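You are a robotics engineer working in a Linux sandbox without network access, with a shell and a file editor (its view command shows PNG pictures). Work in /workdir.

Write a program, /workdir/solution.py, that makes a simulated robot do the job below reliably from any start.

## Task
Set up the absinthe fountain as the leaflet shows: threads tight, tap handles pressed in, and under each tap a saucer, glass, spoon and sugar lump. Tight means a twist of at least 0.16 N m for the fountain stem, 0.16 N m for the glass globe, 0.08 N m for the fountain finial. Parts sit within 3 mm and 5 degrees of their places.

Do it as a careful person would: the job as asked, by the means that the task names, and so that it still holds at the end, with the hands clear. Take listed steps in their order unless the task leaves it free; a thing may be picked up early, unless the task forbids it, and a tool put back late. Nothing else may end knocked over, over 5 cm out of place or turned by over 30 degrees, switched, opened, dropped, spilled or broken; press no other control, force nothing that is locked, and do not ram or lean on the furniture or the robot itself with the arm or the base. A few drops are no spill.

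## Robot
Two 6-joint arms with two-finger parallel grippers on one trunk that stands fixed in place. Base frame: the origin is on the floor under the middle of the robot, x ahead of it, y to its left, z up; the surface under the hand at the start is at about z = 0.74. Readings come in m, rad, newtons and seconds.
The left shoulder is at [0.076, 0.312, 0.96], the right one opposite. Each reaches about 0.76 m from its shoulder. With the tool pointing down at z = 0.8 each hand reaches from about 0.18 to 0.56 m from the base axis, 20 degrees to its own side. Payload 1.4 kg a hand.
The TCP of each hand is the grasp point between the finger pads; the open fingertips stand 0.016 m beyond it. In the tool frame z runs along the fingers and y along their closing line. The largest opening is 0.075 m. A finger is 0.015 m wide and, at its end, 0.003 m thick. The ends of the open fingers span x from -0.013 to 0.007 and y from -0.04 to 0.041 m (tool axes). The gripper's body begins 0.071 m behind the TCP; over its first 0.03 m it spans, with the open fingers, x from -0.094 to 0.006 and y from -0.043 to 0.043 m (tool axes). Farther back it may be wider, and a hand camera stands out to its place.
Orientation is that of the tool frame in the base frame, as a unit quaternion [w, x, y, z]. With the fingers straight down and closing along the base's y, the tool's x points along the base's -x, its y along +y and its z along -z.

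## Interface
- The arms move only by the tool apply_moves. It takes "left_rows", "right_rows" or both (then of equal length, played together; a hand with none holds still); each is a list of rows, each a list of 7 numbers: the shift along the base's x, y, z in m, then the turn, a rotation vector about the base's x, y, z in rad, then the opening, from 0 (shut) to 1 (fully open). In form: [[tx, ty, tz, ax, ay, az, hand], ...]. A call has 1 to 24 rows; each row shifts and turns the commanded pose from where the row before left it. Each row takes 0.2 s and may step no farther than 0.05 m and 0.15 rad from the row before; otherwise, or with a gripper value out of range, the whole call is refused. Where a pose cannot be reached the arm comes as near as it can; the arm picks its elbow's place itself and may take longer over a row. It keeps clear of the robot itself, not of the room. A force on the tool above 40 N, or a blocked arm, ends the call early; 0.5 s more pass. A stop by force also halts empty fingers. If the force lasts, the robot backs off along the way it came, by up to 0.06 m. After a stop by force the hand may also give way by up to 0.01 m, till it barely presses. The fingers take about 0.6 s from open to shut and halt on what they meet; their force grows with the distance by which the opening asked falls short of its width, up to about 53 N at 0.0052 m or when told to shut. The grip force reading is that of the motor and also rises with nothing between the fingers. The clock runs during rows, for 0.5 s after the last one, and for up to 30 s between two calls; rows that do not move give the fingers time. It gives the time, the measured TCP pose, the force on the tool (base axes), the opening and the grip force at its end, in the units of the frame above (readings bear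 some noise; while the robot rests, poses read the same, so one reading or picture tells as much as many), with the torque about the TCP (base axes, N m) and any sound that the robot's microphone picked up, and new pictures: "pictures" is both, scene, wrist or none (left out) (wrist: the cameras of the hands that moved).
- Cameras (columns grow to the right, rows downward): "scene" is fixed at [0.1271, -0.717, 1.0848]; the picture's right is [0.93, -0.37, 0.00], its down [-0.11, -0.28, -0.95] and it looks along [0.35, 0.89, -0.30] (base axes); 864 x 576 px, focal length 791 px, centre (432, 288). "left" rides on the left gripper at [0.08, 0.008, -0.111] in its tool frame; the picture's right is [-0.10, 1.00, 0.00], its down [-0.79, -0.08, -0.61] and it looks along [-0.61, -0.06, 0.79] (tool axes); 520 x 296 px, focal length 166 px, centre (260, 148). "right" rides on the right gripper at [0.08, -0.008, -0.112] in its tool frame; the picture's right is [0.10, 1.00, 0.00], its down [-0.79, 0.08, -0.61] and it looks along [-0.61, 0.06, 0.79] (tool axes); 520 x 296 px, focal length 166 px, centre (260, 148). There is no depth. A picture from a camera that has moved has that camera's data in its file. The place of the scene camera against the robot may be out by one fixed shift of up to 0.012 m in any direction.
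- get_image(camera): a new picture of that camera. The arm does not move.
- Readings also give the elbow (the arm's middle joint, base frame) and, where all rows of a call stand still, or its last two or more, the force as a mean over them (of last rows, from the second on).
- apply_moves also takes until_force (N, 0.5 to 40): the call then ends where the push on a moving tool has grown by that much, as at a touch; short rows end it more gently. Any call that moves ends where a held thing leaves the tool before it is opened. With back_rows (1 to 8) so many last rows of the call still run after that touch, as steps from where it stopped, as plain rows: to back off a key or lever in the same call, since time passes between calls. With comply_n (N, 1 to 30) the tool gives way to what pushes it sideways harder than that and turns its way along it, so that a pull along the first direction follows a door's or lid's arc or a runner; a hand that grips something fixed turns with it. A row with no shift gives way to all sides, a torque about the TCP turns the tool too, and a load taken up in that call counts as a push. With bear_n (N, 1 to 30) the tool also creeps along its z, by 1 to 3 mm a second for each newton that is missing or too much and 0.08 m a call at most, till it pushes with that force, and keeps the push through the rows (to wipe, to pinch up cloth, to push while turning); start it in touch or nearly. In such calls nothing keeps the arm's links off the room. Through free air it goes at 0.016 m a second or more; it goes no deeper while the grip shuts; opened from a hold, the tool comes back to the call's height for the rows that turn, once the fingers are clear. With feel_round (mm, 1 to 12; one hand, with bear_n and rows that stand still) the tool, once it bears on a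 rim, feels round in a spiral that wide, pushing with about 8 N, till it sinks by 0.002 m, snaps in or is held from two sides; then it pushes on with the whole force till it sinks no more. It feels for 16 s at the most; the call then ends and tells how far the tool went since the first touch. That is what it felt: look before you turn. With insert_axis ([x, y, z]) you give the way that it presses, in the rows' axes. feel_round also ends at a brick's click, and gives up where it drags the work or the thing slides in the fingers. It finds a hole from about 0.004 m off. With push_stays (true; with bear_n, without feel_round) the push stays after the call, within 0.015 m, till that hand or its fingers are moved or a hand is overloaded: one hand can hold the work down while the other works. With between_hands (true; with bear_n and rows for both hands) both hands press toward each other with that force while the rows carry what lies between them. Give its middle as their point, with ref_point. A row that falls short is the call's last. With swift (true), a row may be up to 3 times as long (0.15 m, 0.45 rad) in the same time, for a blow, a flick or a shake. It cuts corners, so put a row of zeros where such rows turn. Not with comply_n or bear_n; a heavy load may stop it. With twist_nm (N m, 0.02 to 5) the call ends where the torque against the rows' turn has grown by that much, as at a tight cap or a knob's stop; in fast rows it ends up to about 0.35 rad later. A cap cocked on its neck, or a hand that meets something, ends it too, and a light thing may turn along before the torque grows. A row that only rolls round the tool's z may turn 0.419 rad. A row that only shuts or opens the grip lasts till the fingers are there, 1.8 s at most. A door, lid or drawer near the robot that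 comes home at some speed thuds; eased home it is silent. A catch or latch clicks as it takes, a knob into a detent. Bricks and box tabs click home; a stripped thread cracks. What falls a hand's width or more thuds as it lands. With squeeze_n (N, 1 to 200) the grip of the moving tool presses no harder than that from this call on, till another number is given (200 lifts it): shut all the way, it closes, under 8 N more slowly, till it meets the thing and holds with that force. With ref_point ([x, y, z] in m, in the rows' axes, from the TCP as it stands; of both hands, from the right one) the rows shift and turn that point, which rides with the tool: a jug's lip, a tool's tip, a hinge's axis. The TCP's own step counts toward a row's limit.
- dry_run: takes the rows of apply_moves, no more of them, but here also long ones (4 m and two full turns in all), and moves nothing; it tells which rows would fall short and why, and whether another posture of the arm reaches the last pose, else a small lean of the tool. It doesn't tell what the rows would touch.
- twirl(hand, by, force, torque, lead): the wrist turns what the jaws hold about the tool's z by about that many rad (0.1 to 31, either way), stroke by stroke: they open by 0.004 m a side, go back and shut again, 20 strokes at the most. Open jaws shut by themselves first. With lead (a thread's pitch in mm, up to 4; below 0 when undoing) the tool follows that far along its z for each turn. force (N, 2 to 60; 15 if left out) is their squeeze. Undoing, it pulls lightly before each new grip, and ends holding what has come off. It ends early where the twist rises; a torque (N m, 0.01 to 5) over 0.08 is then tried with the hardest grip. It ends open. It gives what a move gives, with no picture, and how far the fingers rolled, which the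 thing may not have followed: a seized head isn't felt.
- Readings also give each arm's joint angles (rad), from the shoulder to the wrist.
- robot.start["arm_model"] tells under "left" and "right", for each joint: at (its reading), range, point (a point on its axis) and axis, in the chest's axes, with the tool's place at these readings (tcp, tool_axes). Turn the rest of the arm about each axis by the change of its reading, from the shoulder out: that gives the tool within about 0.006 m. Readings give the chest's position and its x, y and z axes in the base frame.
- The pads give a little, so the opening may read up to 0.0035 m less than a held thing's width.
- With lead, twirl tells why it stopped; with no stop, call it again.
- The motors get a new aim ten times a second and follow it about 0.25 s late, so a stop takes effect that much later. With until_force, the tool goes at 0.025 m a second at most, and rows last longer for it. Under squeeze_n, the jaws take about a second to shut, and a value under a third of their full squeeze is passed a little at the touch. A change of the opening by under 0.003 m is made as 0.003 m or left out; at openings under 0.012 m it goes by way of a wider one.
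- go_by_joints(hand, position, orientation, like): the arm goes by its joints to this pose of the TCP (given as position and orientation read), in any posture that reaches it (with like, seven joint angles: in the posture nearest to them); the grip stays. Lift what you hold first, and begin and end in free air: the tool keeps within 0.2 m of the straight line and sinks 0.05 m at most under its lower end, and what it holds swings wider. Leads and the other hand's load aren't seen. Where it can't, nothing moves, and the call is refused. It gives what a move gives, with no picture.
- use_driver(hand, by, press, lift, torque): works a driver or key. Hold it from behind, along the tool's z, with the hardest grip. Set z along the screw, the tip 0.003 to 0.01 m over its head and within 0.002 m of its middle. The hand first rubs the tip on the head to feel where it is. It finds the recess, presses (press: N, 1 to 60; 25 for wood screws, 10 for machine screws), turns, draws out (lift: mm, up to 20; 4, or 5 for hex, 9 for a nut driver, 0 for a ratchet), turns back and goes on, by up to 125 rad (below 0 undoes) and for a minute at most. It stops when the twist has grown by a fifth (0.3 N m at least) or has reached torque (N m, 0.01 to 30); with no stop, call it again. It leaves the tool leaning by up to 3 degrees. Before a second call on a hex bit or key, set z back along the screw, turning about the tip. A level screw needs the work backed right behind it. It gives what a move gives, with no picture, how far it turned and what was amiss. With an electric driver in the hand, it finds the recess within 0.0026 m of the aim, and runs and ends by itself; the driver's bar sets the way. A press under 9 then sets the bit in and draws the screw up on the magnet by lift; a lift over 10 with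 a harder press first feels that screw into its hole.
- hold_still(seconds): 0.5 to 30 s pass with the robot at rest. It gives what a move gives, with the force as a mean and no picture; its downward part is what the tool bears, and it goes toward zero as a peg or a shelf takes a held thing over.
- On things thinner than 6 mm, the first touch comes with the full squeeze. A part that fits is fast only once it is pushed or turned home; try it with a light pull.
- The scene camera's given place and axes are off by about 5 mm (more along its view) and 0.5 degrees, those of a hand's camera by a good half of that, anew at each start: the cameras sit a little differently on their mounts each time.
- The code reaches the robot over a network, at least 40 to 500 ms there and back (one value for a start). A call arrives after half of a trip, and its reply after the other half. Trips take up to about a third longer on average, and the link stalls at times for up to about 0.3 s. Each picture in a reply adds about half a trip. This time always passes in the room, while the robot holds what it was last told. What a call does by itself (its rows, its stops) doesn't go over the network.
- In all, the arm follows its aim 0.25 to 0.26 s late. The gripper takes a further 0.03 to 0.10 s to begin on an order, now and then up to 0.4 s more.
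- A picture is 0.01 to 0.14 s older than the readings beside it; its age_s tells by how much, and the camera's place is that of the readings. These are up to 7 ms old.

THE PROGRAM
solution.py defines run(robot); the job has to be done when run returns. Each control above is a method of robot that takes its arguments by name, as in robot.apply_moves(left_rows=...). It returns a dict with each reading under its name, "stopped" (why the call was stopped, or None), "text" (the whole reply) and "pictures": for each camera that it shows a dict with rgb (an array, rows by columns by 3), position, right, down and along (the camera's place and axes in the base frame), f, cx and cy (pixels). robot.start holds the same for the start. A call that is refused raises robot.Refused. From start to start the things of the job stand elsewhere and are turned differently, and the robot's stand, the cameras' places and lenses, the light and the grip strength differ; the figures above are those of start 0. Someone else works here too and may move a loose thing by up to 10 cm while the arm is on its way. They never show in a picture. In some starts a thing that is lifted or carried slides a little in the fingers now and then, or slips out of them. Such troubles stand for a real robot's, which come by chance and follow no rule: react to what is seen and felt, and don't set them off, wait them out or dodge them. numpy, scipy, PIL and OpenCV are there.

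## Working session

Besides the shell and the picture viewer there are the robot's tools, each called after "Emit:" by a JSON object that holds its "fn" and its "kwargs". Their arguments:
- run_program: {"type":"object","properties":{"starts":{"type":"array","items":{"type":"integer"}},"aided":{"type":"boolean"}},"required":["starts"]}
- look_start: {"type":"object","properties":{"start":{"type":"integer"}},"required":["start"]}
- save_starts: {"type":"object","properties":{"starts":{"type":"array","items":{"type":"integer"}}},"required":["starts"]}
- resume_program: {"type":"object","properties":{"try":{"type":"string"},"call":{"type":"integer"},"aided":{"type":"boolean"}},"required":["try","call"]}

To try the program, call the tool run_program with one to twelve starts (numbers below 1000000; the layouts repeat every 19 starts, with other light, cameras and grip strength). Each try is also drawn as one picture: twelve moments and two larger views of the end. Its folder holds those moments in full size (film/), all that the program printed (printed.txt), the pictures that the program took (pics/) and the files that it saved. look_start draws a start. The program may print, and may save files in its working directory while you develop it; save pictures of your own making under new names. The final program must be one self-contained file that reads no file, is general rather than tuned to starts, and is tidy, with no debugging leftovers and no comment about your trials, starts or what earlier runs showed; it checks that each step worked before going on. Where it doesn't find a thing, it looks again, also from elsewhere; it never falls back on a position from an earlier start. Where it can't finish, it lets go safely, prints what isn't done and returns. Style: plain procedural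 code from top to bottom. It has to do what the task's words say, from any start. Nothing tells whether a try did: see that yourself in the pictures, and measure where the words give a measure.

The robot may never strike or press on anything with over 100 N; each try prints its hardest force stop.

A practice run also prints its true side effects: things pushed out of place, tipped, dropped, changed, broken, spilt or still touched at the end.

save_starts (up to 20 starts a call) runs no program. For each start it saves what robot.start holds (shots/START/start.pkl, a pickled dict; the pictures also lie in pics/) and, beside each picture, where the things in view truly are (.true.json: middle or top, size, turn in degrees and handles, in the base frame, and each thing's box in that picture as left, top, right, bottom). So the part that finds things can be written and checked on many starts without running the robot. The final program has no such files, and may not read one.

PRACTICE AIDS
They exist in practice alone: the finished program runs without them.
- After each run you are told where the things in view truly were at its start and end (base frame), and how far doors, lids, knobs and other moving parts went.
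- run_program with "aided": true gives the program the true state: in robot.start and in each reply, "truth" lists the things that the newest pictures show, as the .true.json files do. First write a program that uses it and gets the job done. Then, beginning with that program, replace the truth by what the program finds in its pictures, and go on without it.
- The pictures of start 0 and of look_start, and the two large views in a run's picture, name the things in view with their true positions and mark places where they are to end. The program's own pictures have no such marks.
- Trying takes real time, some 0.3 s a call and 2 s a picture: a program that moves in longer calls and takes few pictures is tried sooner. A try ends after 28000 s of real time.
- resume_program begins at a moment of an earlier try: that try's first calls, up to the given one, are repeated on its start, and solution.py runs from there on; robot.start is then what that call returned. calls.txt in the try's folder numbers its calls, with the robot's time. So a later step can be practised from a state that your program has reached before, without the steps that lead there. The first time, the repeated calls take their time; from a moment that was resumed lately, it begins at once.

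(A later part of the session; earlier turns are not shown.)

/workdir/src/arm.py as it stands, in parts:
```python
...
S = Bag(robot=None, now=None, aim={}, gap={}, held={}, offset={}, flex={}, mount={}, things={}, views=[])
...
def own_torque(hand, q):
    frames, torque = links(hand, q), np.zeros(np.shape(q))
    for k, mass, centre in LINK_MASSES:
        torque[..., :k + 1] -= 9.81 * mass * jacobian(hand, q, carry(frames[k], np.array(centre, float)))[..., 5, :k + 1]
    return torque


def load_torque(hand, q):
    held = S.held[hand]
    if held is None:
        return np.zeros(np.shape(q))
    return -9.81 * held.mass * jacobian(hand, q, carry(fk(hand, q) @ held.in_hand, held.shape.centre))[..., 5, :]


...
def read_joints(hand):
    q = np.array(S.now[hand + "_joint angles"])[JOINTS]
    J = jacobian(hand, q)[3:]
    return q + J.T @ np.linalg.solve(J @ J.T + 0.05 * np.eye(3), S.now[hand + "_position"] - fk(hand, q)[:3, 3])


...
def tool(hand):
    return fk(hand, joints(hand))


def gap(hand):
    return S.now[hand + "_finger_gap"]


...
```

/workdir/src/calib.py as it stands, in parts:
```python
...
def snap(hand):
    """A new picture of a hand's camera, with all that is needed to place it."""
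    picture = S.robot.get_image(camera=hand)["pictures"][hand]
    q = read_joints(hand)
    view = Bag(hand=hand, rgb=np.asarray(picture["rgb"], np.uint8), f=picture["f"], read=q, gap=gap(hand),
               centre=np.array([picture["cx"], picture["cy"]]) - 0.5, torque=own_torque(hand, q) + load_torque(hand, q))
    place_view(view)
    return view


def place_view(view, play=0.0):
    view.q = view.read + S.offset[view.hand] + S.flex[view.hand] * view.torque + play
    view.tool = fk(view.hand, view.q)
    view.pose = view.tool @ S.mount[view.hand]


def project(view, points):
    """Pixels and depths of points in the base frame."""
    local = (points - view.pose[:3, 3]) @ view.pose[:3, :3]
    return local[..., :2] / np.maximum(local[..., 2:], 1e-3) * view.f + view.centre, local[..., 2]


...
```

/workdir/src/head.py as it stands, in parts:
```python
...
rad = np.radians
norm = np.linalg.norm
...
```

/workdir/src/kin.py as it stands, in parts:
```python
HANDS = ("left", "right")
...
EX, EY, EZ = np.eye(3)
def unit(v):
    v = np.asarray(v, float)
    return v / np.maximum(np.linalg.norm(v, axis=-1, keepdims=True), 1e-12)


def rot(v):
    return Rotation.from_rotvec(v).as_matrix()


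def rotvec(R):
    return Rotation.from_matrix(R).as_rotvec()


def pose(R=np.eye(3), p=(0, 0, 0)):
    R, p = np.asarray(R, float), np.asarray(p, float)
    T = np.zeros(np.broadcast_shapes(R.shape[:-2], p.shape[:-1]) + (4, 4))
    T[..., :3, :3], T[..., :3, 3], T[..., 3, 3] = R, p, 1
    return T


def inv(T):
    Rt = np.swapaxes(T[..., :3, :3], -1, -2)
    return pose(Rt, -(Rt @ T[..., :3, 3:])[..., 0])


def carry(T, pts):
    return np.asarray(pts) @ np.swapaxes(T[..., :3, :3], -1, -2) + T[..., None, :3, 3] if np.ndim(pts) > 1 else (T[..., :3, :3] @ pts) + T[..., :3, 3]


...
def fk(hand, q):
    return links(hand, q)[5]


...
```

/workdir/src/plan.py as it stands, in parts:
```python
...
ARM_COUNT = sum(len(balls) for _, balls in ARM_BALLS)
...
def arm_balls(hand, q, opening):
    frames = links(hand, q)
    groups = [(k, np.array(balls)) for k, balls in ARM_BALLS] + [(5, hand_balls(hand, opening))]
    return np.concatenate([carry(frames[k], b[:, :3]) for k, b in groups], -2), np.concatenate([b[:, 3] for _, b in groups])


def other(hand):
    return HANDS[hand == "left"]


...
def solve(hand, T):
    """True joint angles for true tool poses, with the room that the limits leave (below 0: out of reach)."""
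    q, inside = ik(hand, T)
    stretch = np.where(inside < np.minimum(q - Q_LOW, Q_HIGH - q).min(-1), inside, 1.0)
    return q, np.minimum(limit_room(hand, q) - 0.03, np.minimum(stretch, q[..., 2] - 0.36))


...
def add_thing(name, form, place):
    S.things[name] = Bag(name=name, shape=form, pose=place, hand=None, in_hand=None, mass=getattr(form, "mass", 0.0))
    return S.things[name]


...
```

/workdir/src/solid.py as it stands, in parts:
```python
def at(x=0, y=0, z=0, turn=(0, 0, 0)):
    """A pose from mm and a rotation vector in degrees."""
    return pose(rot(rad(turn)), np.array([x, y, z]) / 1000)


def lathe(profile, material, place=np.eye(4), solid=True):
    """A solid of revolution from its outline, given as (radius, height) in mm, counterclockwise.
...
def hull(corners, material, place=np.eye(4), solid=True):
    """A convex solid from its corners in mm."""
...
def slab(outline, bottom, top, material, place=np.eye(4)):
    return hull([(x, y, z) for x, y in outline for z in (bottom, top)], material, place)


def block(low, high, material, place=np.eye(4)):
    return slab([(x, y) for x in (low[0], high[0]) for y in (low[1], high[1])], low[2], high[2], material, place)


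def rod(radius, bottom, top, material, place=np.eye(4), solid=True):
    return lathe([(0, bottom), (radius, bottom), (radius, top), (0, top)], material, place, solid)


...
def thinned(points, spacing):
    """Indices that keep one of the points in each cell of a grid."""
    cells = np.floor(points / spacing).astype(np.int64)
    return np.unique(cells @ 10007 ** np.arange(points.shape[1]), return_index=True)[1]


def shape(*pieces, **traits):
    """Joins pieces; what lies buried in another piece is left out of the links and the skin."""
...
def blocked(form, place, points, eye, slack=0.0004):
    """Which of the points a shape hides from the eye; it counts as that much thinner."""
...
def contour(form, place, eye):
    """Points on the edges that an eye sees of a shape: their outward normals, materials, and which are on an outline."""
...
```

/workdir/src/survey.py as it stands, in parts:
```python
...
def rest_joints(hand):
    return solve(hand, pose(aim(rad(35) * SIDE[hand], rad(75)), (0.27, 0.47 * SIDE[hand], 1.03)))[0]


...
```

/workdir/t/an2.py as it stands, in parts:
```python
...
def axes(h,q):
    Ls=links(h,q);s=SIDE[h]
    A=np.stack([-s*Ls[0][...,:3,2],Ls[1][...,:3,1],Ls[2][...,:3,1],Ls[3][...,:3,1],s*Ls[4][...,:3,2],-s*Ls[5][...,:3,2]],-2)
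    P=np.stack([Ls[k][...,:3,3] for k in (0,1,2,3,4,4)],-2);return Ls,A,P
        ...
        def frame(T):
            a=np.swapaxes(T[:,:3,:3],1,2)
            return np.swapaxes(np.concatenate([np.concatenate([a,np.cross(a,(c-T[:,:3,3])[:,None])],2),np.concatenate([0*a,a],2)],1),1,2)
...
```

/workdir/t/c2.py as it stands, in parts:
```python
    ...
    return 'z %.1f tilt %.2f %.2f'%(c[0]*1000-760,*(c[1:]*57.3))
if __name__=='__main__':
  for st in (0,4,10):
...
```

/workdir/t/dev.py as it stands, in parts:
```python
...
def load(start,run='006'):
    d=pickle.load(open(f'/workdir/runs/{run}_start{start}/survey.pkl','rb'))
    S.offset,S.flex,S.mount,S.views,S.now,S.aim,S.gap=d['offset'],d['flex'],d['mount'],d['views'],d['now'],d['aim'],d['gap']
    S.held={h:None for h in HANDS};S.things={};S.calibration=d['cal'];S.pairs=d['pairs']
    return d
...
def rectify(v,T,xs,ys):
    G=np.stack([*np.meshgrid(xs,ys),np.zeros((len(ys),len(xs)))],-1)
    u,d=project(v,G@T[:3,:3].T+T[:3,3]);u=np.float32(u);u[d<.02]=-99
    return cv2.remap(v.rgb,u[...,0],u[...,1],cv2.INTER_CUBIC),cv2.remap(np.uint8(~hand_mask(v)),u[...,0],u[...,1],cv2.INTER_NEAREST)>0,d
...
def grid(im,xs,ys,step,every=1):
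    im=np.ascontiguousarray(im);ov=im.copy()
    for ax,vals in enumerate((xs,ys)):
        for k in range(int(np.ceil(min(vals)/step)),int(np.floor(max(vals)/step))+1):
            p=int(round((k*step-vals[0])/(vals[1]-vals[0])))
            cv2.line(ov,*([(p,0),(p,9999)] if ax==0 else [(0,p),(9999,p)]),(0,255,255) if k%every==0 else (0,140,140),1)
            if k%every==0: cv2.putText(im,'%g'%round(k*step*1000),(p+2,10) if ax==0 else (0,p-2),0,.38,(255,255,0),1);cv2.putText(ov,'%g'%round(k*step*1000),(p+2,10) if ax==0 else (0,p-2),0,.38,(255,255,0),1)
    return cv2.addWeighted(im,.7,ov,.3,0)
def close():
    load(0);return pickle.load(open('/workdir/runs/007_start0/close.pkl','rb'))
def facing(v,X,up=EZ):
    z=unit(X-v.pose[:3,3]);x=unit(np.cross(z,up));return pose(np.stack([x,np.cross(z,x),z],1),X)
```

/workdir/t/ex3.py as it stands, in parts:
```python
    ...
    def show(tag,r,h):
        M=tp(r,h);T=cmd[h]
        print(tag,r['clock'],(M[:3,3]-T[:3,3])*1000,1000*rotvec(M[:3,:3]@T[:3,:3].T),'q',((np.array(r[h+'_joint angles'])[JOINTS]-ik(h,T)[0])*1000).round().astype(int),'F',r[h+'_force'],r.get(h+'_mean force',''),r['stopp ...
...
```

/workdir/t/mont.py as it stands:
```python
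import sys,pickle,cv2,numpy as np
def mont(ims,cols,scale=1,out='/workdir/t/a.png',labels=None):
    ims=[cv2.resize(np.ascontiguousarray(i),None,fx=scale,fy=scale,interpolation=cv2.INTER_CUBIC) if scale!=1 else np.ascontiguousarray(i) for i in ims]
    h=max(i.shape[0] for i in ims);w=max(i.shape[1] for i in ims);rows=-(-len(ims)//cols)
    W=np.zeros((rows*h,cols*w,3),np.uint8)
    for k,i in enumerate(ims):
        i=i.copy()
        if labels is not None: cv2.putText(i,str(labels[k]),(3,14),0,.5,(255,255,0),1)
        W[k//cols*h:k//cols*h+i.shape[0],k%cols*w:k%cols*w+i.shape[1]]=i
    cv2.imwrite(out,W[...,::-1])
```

```bash
cd /workdir; cat > src/sight.py <<'EOF'
def ramp(x, low, high):
    return np.clip((x - low) / (high - low), 0, 1)


def lookup(image, pixels):
    pixels = np.float32(pixels)
    return cv2.remap(image, pixels[..., 0], pixels[..., 1], cv2.INTER_LINEAR, borderMode=cv2.BORDER_REPLICATE)


def tints(view, rgb):
    """Warmth and yellow-green of colours, whatever their brightness and the camera's cast."""
    rgb = rgb * view.balance
    total = rgb.sum(-1) + 30
    return (rgb[..., 0] - rgb[..., 2]) / total, (rgb[..., 1] - (rgb[..., 0] + rgb[..., 2]) / 2) / total, total / 3 - 10


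def likeness(view, rgb, material):
    """How well colours suit a material, from 0 to 1."""
    warm, green, light = tints(view, rgb)
    if material == GOLD:
        return np.maximum(ramp(warm, 0.08, 0.2) * ramp(green, -0.002, 0.025), ramp(light, 190, 220) * ramp(green, 0.008, 0.025))
    if material == WOOD:
        return ramp(warm, 0.07, 0.14) * ramp(green, 0.025, 0.005) * ramp(green, -0.1, -0.06)
    if material == RED:
        return ramp(green, -0.06, -0.12) * ramp(warm, 0.08, 0.18)
    if material == BLUE:
        return ramp(warm, -0.08, -0.18)
    if material == BLACK:
        return ramp(light, 0.8 * view.level, 0.5 * view.level)
    return ramp(light, 1.2 * view.level, 1.8 * view.level) * ramp(np.abs(warm), 0.14, 0.08)


def prepare(view):
    """Measures a picture's colour cast, the brightness of its greys and its grain."""
    rgb = np.float32(view.rgb[::3, ::3]).reshape(-1, 3)
    light = rgb.mean(1)
    grey = rgb[(np.ptp(rgb, axis=1) < 0.35 * light) & (light > 25) & (light < 235)]
    ratio = np.median(grey / grey.mean(1, keepdims=True), 0) if len(grey) > 100 else np.ones(3)
    view.balance = np.float32(1 / ratio)
    view.level = float(np.clip(np.percentile(light, 45), 45, 110))
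    view.grain = float(np.median(np.abs(np.diff(np.float32(view.rgb[::4, :, 1]), 2, axis=1)))) / 1.65 + 0.5


def place_in(view, thing):
    return thing.pose if thing.hand is None else view.tools[thing.hand] @ thing.in_hand


def hidden(view, points, skip=()):
    """Which points lie behind the hands, the arms or the known things."""
    eye = view.pose[:3, 3]
    result = np.zeros(len(points), bool)
    if not len(points):
        return result
    centre = points.mean(0)
    spread, way = norm(points - centre, axis=1).max(), centre - eye
    screens = [(t.shape, place_in(view, t), 0.0006) for t in S.things.values() if t.name not in skip and t.since <= view.time]
    for hand in HANDS:
        screens += [(form, view.tools[hand] @ place, -0.0008) for form, place in hand_parts(view.gaps[hand])]
    for form, place, slack in screens:
        middle = carry(place, form.centre) - eye
        if norm(middle - np.clip(middle @ way / (way @ way), 0, 1) * way) < form.size + spread:
            result |= blocked(form, place, points, eye, slack)
    balls = view.arm[:, :3] - eye
    rays = points - eye
    nearest = np.clip(rays @ balls.T / (rays ** 2).sum(1)[:, None], 0, 1)
    return result | (norm(nearest[..., None] * rays[:, None] - balls, axis=-1) < view.arm[:, 3]).any(1)


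def in_picture(view, pixels, depth, border=3):
    return (depth > 0.02) & (pixels > border).all(-1) & (pixels < np.array(view.rgb.shape[1::-1]) - 1 - border).all(-1)


def edges_in(view, form, place, skip=(), most=260):
    """The edges of a shape that a picture should show."""
    points, normals, materials, outline = contour(form, place, view.pose[:3, 3])
    pixels, depth = project(view, points)
    kept = np.nonzero(in_picture(view, pixels, depth))[0]
    spacing = 1.6
    kept = kept[thinned(pixels[kept], spacing)]
    if len(kept) > 1.5 * most:
        kept = kept[thinned(pixels[kept], spacing * len(kept) / most / 1.2)]
    kept = kept[~blocked(form, place, points[kept], view.pose[:3, 3])]
    kept = kept[~hidden(view, points[kept], skip)]
    across = unit((normals[kept] @ view.pose[:3, :3])[:, :2])
    return Bag(points=points[kept], normals=normals[kept], pixels=pixels[kept], depth=depth[kept], across=across,
               materials=materials[kept], outline=outline[kept])


def edge_profiles(view, edges, reach):
    """How strongly the picture shows each edge at offsets across it, in half pixels from -reach to reach."""
    offsets = np.arange(-2 * reach - 3, 2 * reach + 4) / 2
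    line = edges.pixels[:, None] + offsets[:, None] * edges.across[:, None]
    along = edges.across[:, None, ::-1] * (0.9, -0.9)
    image = np.float32(view.rgb)
    left, middle, right = (lookup(image, line + k * along) for k in (-1, 0, 1))
    colours = (left + middle + right) / 3
    step = colours[:, 4:-2] - colours[:, 2:-4]
    change = np.sqrt((step ** 2).mean(-1) + 2 * step.var(-1))
    sideways = np.sqrt(((right - left)[:, 3:-3] ** 2).mean(-1)) / 1.8
    floor = 1.0 * view.grain + 0.045 * (colours[:, 3:-3].mean(-1) + 20)
    strength = change ** 2 / (change ** 2 + floor ** 2 + 2 * sideways ** 2)
    cue = np.full(strength.shape, 0.3)
    for material in (GOLD, WOOD, RED, BLUE, WHITE):
        rows = (edges.materials == material) & edges.outline
        if rows.any():
            like = likeness(view, colours[rows], material)
            cue[rows] = np.clip(like[:, :-6] - like[:, 6:], -0.4, 1)
    return strength * (0.45 + 0.55 * cue), change


def peaks_of(strength, change):
    """Keeps the strengths only where the change is at its steepest, and tells the offsets of those places."""
    before, here, after = change[:, :-2], change[:, 1:-1], change[:, 2:]
    shift = np.clip((after - before) / np.maximum(2 * (2 * here - before - after), 1e-6), -0.5, 0.5)
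    offsets = (np.arange(here.shape[1]) - (here.shape[1] - 1) / 2 + shift) / 2
    return strength[:, 1:-1] * ((here >= before) & (here > after)) * np.sqrt(np.sqrt(here / (here.max(1, keepdims=True) + 1e-6))), offsets


def edge_slopes(view, edges, place):
    """Pixels that each edge moves across itself for a turn about, and a shift along, the shape's own axes."""
    R = view.pose[:3, :3]
    pull = np.c_[edges.across, -((edges.pixels - view.centre) / view.f * edges.across).sum(1)] @ R.T * (view.f / edges.depth)[:, None]
    return np.c_[np.cross(edges.points - place[:3, 3], pull) @ place[:3, :3], pull @ place[:3, :3]]


def fit(form, start, views, spread, skip=(), hand=None, ranges=(0.004, 0.002, 0.001, 0.0005, 0.0003)):
    """Fits a shape's place to the edges in pictures.

    The place is in the base frame, or in a hand's tool frame. Spread is the covariance of the start,
    as a turn and a shift in the shape's own axes.
    """
    place, prior = start.copy(), np.linalg.inv(spread)
    for width in ranges:
        moved = inv(start) @ place
        H, g = prior.copy(), -prior @ np.r_[rotvec(moved[:3, :3]), moved[:3, 3]]
        support, counts = [], []
        for view in views:
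            seen = place if hand is None else view.tools[hand] @ place
            edges = edges_in(view, form, seen, skip)
            counts.append(len(edges.points))
            support.append(0.0)
            if len(edges.points) < 8:
                continue
            scale = view.f / np.median(edges.depth)
            sigma = np.hypot(width * scale, 0.7)
            strength, offsets = peaks_of(*edge_profiles(view, edges, int(min(2.2 * sigma + 2, 24))))
            weights = strength * np.exp(-0.5 * (offsets / sigma) ** 2)
            best = np.arange(len(weights)), weights.argmax(1)
            weight, miss = weights[best] ** 2 / (weights.sum(1) + 0.05), offsets[best]
            support[-1] = (strength * np.exp(-0.5 * (offsets / np.hypot(0.8, 0.0005 * scale)) ** 2)).max(1).mean()
            J = np.c_[edge_slopes(view, edges, seen), edges.across]
            weight = weight / (0.3 + 0.15 * sigma + 0.0002 * scale) ** 2 / max(3, len(weight) / 25)
            shaky = 0.15 if hand == view.hand else np.hypot(0.3, 0.0005 * scale)
            A, b = J.T @ (J * weight[:, None]) + np.diag([0] * 6 + [shaky ** -2] * 2), J.T @ (weight * miss)
            share = A[:6, 6:] @ np.linalg.inv(A[6:, 6:])
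            H, g = H + A[:6, :6] - share @ A[6:, :6], g + b[:6] - share @ b[6:]
        step = np.linalg.solve(H, g)
        place = place @ pose(rot(step[:3]), step[3:])
    support, counts = np.array(support), np.array(counts)
    weights = np.sqrt(np.minimum(counts, 100)) * (counts >= 8)
    return Bag(place=place, spread=np.linalg.inv(H), support=float(support @ weights / (weights.sum() + 1e-9)), each=support, counts=counts)


def doubt(place, shift, lift, tilt, turn, up=EZ):
    """A covariance in a shape's own axes, from spreads (m, rad) across and about the upright."""
    axis = place[:3, :3].T @ up
    along = np.outer(axis, axis)
    result = np.zeros((6, 6))
    result[:3, :3] = turn ** 2 * along + tilt ** 2 * (np.eye(3) - along)
    result[3:, 3:] = lift ** 2 * along + shift ** 2 * (np.eye(3) - along)
    return result
EOF
cat > src/parts.py <<'EOF'
GOLD, STEEL, GLASS, WHITE, WOOD, RED, BLUE, BLACK, GREY = range(9)
ALONG_X = (0, 90, 0)
FINGER = shape(hull([(6, 0, 16), (-9, 0, 16), (6, 3, 16), (-9, 3, 16), (6, 0, -52), (6, 24, -52), (-60, 0, -40), (-94, 0, -52), (-94, 24, -52),
                     (6, 0, -68), (6, 24, -68), (-94, 0, -68), (-94, 24, -68)], GREY))
FINGER2 = shape(hull([(x, -y, z) for x, y, z in [(6, 0, 16), (-9, 0, 16), (6, 3, 16), (-9, 3, 16), (6, 0, -52), (6, 24, -52), (-60, 0, -40), (-94, 0, -52), (-94, 24, -52),
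                     (6, 0, -68), (6, 24, -68), (-94, 0, -68), (-94, 24, -68)]], GREY))
PALM_SHAPE = shape(block((-94, -45, -100), (6, 45, -62), GREY), rod(32, -170, -100, GREY, at(-44)))


def hand_parts(opening):
    return [(FINGER, at(y=500 * opening)), (FINGER2, at(y=-500 * opening)), (PALM_SHAPE, np.eye(4))]


def tap(side):
    turn = at(turn=(0, 0, 90 - 90 * side))
    return [rod(5.5, 15, 78, GOLD, turn @ at(z=10, turn=ALONG_X)),
            lathe([(0, 0), (8, 0), (10, 2), (10, 24), (6, 24), (5, 23), (5, 8), (0, 8)], GOLD, turn @ at(85)),
            rod(3.2, 93, 109, GOLD, turn @ at(z=10, turn=ALONG_X)),
            rod(3.2, -1, 11.5, GOLD, turn @ at(109, 0, 9.8, (0, 130, 0))),
            rod(3.2, -10, 3, GOLD, turn @ at(117.5))]


SHAPES = {
    "plinth": shape(block((-175, -62.5, 0), (175, 62.5, 20), WHITE),
                    lathe([(0, 20), (3.8, 20), (3.8, 30), (3.1, 31), (3.1, 33), (0, 33)], GOLD),
                    *[lathe([(37, 17), (38, 17), (38, 20), (37, 20)], STEEL, at(x), solid=False) for x in (-118, 118)]),
    "stem": shape(lathe([(4, 0), (23, 0), (23, 5), (13, 10), (8, 18), (8, 30), (13, 70), (10, 110), (8, 160), (8, 190), (13, 200), (13, 206), (4, 206), (4, 240),
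                         (0, 240), (0, 14), (4, 14)], GOLD)),
    "bar": shape(lathe([(5, 0), (16, 0), (18, 3), (18, 17), (16, 20), (5, 20)], GOLD), *tap(1), *tap(-1)),
    "bar stand": shape(block((-60, -24, 0), (60, 24, 14), WOOD), rod(15, 14, 30, WOOD)),
    "washer": shape(lathe([(6, 0), (16, 0), (16, 3), (6, 3)], RED)),
    "washer stand": shape(lathe([(0, 0), (22, 0), (22, 6), (9, 6), (9, 16), (4, 16), (4, 22), (0, 22)], WOOD)),
    "globe": shape(lathe([(4, 0), (27, 0), (27, 4), (23, 9), (31, 17), (0, 17), (0, 12), (4, 12)], GOLD),
                   lathe([(0, 17), (30, 17), (45, 32), (54, 52), (56, 70), (53, 92), (42, 114), (31, 127), (33, 140), (30, 140), (28, 127), (53, 70), (28, 20), (0, 20)], GLASS)),
    "handle": shape(lathe([(0, 0), (4, 0), (5, 1), (5, 15), (8.5, 15), (8.5, 18.5), (0, 18.5)], GOLD), block((-12, -3.5, 18.5), (12, 3.5, 37), BLACK)),
    "holder": shape(block((-55, -18, 0), (55, 18, 22), WOOD)),
    "guard": shape(lathe([(0, 0), (25, 0), (25, 2), (3, 4), (3, 99), (7, 99), (7, 113), (0, 113)], STEEL)),
    "lid": shape(lathe([(0, 0), (28, 0), (28, 8), (36.5, 8), (36.5, 13), (28, 20), (14, 25), (2.5, 27), (2.5, 37), (0, 37)], GOLD)),
    "finial": shape(lathe([(2.5, 0), (10, 0), (10, 3), (6, 7), (11, 13), (11, 22), (5, 30), (0, 33), (0, 10), (2.5, 10)], GOLD)),
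    "saucer": shape(lathe([(0, 0), (36, 0), (36, 6), (50, 16.5), (48, 19), (32, 8), (31, 5), (0, 5)], WHITE),
                    lathe([(50, 16.5), (52, 17), (52, 20), (48, 19.5)], BLUE)),
    "glass": shape(lathe([(0, 0), (29, 0), (29, 2), (7, 6), (6, 25), (16, 33), (21, 45), (20, 58), (29, 76), (35, 125), (33, 125), (27, 76), (18, 45), (0, 33)], GLASS)),
    "spoon": shape(slab([(48, 0), (22, 21), (-22, 21), (-43, 5), (-43, -5), (-22, -21), (22, -21)], 0, 2, STEEL),
                   slab([(-40, 5), (-108, 7), (-112, 3), (-112, -3), (-108, -7), (-40, -5)], 0, 2, STEEL)),
    "rack": shape(block((32, -70, 0), (42, 70, 12), WOOD), block((-70, -70, 0), (-60, 70, 12), WOOD), block((-62, -8, 0), (34, 8, 5), WOOD)),
    "sugar": shape(block((-8, -8, 0), (8, 8, 16), WHITE)),
    "dish": shape(lathe([(0, 0), (33, 0), (38, 8), (35, 8), (31, 4), (0, 4)], STEEL)),
}
EOF
echo "head kin solid parts arm calib sight plan survey" > src/ORDER
python3 - <<'EOF'
s=open('/workdir/src/calib.py').read()
s=s.replace('''torque=own_torque(hand, q) + load_torque(hand, q))
    place_view(view)
''','''torque=own_torque(hand, q) + load_torque(hand, q),
               time=S.now["clock"], gaps={h: gap(h) for h in HANDS}, facing=read_joints(other(hand)))
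    view.facing_torque = own_torque(other(hand), view.facing) + load_torque(other(hand), view.facing)
    place_view(view)
    prepare(view)
''')
s=s.replace('''    view.pose = view.tool @ S.mount[view.hand]
''','''    view.pose = view.tool @ S.mount[view.hand]
    partner = other(view.hand)
    q = view.facing + S.offset[partner] + S.flex[partner] * view.facing_torque
    view.tools = {view.hand: view.tool, partner: fk(partner, q)}
    view.arm = np.c_[arm_balls(partner, q, 0)][np.r_[:ARM_COUNT, -5:0]]
''')
open('/workdir/src/calib.py','w').write(s)
s=open('/workdir/src/plan.py').read()
s=s.replace("hand=None, in_hand=None, mass","hand=None, in_hand=None, since=0.0, mass")
open('/workdir/src/plan.py','w').write(s)
EOF
cat >> t/dev.py <<'EOF'
def upgrade(V):
    for v in V:
        if hasattr(v,'tools'): continue
        P=v.pose.copy();T=v.tool.copy();q=v.q.copy()
        v.time=1.0;v.gaps={v.hand:v.gap,other(v.hand):.075};v.facing=rest_joints(other(v.hand))-S.offset[other(v.hand)];v.facing_torque=np.zeros(6)
        place_view(v);v.pose,v.tool,v.q=P,T,q;v.tools[v.hand]=T;prepare(v)
    return V
def overlay(v,items,X,r,size=380,aspect=.76,up=EZ,skip=()):
    T=facing(v,X,up);xs=np.linspace(-r,r,size);k=int(size*(1-aspect)/2);ys=xs[k:size-k];im=rectify(v,T,xs,ys)[0];eye=v.pose[:3,3]
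    for form,place in items:
        e=edges_in(v,form,place,skip,most=600);d=e.points-eye;P=eye+d*(((X-eye)@T[:3,2])/(d@T[:3,2]))[:,None];L=carry(inv(T),P)
        for (x,y,_),o in zip(L,e.outline): cv2.circle(im,(int((x-xs[0])/(xs[1]-xs[0])*16),int((y-ys[0])/(xs[1]-xs[0])*16)),12,(0,255,0) if o else (255,0,255),-1,cv2.LINE_AA,4)
    return im
EOF
cat > t/h1.py <<'EOF'
exec(open('/workdir/t/dev.py').read())
V=upgrade(close());ims=[]
for v in [upgrade(S.views)[5],S.views[12],S.views[17],S.views[26]]:
    im=cv2.resize(np.uint8(255*(v.rgb/255.)**.6),None,fx=2.6,fy=2.6,interpolation=cv2.INTER_CUBIC)
    for form,place in hand_parts(v.gap):
        P=contour(form,v.tool@place,v.pose[:3,3])[0];P=P[~blocked(form,v.tool@place,P,v.pose[:3,3])]
        for u in project(v,P)[0]: cv2.circle(im,tuple(np.int32(((u+.5)*2.6-.5)*16)),12,(0,255,0),-1,cv2.LINE_AA,4)
    ims.append(im[300:,300:1060][::-1,::-1]);print(v.gap)
mont(ims,2)
EOF
time python3 t/h1.py
```

```text
0.075
0.0
0.0
0.075
real	0m1.166s
user	0m0.970s
sys	0m0.132s
```

View /workdir/t/a.png

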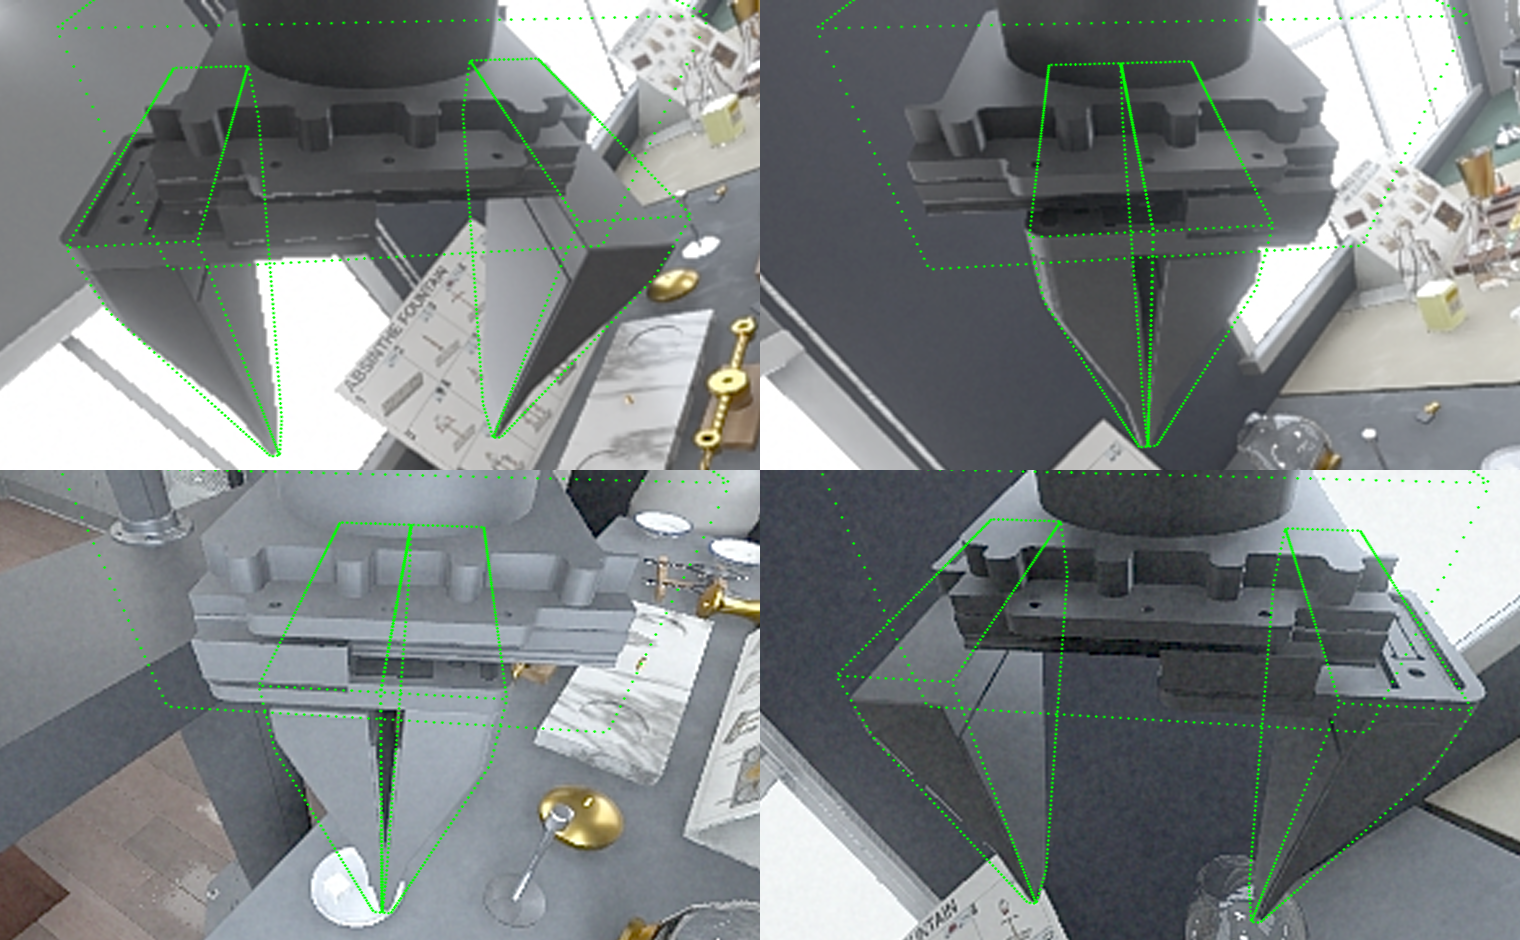

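```bash
cd /workdir; cat > t/m1.py <<'EOF'
exec(open('/workdir/t/dev.py').read())
V=upgrade(close());A=V[:44]+V[45:]+upgrade(S.views)
W=pose(rot([0.005,.0187,0]),(0,0,.7436))
init={'plinth':(488,245,0,-87),'bar stand':(378,236,0,-89),'bar':(376,236,30,-89),'washer stand':(361,451,0,0),'washer':(361,451,16,0),'guard':(498,-127,0,0),'lid':(511,-17,0,0),
'saucer':(389,779,0,0),'saucer 2':(535,724,0,0),'glass':(652,650,0,0),'glass 2':(666,763,0,0),'rack':(506,575,0,13),'spoon':(513,617,12,13),'spoon 2':(531,539,12,13),'dish':(384,-191,0,0),'holder':(379,-60,0,90),
'sugar':(393,-176,4,45),'sugar 2':(375,-205,4,75),'stem':(522,466,23,25,93),'globe':(590,-145,24,-5,66),'finial':(330,128,10,-137,90),'handle':(505,-305,13,88,105),'handle 2':(366,44,13,42,105)}
try: saved=pickle.load(open('/workdir/t/poses0.pkl','rb'))
except: saved={}
def kind(n): return n.rstrip(' 2')
for n,p in init.items():
    T=W@at(*p[:3],(0,0,p[3]))@at(turn=(0,p[4] if len(p)>4 else 0,0))
    if 'handle' in n: T=T@at(turn=(0,0,90))
    add_thing(n,SHAPES[kind(n)],saved.get(n,T))
def near(t,count=12):
    X=carry(t.pose,t.shape.centre);out=[]
    for v in A:
        u,d=project(v,X)
        if in_picture(v,u,d,10) and len(edges_in(v,t.shape,t.pose,[t.name]).points)>20: out.append((d,v))
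    return [v for d,v in sorted(out,key=lambda a:a[0])[:count]]
def refit(n,first=True):
    t=S.things[n];vs=near(t);flat=len(init[n])==4
    r=fit(t.shape,t.pose,vs,doubt(t.pose,.01,.002,.005 if flat else .1,.2,W[:3,2]),[n],ranges=(.008,.006,.004,.003,.002,.001,.001,.0005,.0003) if first else (.002,.001,.0005,.0003))
    t.pose=r.place;L=inv(W)@t.pose;print(n,(L[:3,3]*1000).round(1),'axis',L[:3,2].round(2),'yaw %.1f'%np.degrees(np.arctan2(L[1,0],L[0,0])),'sup %.2f'%r.support)
    saved[n]=t.pose;pickle.dump(saved,open('/workdir/t/poses0.pkl','wb'));return vs
if __name__=='__main__':
    ims=[]
    for a in sys.argv[1:]:
        n,*ks=a.split(':');t=S.things[n];refit(n)
        for k in ks: ims.append(overlay(V[int(k)],[(t.shape,t.pose)],carry(t.pose,t.shape.centre),t.shape.size*1.15,skip=[n]))
    if ims: mont(ims,4)
EOF
rm -f t/poses0.pkl; time python3 t/m1.py plinth "bar stand" bar "washer stand" washer guard lid saucer "saucer 2" glass "glass 2" rack spoon "spoon 2" dish holder sugar "sugar 2" stem globe finial handle "handle 2"
```

```text
plinth [488.3 246.7  -1.6] axis [-0.01  0.    1.  ] yaw -87.2 sup 0.37
bar stand [376.3 234.9  -0.8] axis [-0.  0.  1.] yaw -89.1 sup 0.37
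bar [375.7 235.   29.1] axis [-0.  0.  1.] yaw -89.1 sup 0.31
washer stand [360.6 450.7  -2.1] axis [-0.  0.  1.] yaw -0.0 sup 0.44
washer [360.5 451.   13.8] axis [-0.  0.  1.] yaw 0.0 sup 0.50
guard [ 497.1 -126.4    2.3] axis [-0.  0.  1.] yaw -0.0 sup 0.37
lid [511.5 -17.    0.6] axis [-0. -0.  1.] yaw -0.0 sup 0.30
saucer [386.6 779.5  -3.8] axis [-0.    0.01  1.  ] yaw -0.0 sup 0.34
saucer 2 [532.4 725.6  -2.9] axis [-0.  0.  1.] yaw -0.0 sup 0.37
glass [650.9 652.9  -0.4] axis [-0.  0.  1.] yaw -0.0 sup 0.21
glass 2 [667.3 767.   -0.6] axis [-0. -0.  1.] yaw 0.0 sup 0.22
rack [506.9 574.8  -2.1] axis [0.01 0.   1.  ] yaw 12.9 sup 0.40
spoon [511.2 616.7  11.1] axis [-0.01 -0.    1.  ] yaw 12.8 sup 0.40
spoon 2 [528.6 539.7  11. ] axis [-0.  0.  1.] yaw 12.9 sup 0.33
dish [ 383.  -190.8   -0.4] axis [-0.  0.  1.] yaw -0.0 sup 0.29
holder [379.9 -59.3  -0.9] axis [0. 0. 1.] yaw 90.7 sup 0.25
sugar [ 392.8 -175.9    4.2] axis [-0.  0.  1.] yaw 45.5 sup 0.26
sugar 2 [ 375.7 -205.3    4.6] axis [ 0. -0.  1.] yaw 73.7 sup 0.27
stem [521.1 467.9  22.1] axis [ 0.91  0.41 -0.03] yaw -155.4 sup 0.31
globe [ 585.4 -140.6   26.4] axis [ 0.91 -0.08  0.41] yaw -4.9 sup 0.21
finial [332.8 128.2   9.4] axis [-0.72 -0.69 -0.01] yaw 43.6 sup 0.35
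handle [ 495.2 -303.7   13.2] axis [ 0.47  0.85 -0.25] yaw 149.5 sup 0.34
handle 2 [364.2  41.3  11. ] axis [ 0.75  0.61 -0.26] yaw 128.2 sup 0.29
real	0m13.012s
user	0m12.832s
sys	0m0.136s
```

```bash
cd /workdir; cat > t/m2.py <<'EOF'
exec(open('/workdir/t/m1.py').read().split("if __name__")[0])
# side view in the part's own frame: name:view:x0:x1:z0:z1[:plane azimuth]
ims=[]
for a in sys.argv[2:]:
    n,k,*r=a.split(':');t=S.things[n];v=A[int(k)] if int(k)>70 else V[int(k)];r=np.array(r,float);eye=carry(inv(t.pose),v.pose[:3,3])
    x=unit([-eye[1],eye[0],0]) if len(r)==4 else np.array([np.cos(rad(r[4])),np.sin(rad(r[4])),0])
    T=t.pose@pose(np.stack([x,EZ,np.cross(x,EZ)],1))
    if len(r)==6: T=t.pose@at(z=r[5])
    st=max((r[1]-r[0])/500,(r[3]-r[2])/500)/1000;xs=np.arange(r[0]/1000,r[1]/1000,st);ys=np.arange(r[3]/1000,r[2]/1000,-st)
    im=rectify(v,T,xs,ys)[0];im=np.uint8(255*(im/255.)**.75);im=grid(im,xs,ys,.005 if st<.00016 else .01,2)
    e=edges_in(v,t.shape,t.pose,[n],most=700);eye=v.pose[:3,3];d=e.points-eye;L=carry(inv(T),eye+d*(((T[:3,3]-eye)@T[:3,2])/(d@T[:3,2]))[:,None])
    for (x,y,_),o in zip(L,e.outline): cv2.circle(im,(int((x-xs[0])/st*16),int((ys[0]-y)/st*16)),12,(0,255,0) if o else (255,0,255),-1,cv2.LINE_AA,4)
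    ims.append(im)
mont(ims,int(sys.argv[1]))
EOF
python3 t/m2.py 3 bar:8:-128:-65:-20:32:0 bar:4:-32:32:-35:25:0 bar:5:-32:32:-30:30:0:20 bar:9:-128:-65:-28:28:0:24 plinth:34:-14:14:14:38 washer:2:-28:28:-24:20
```

```text
(no output)
```

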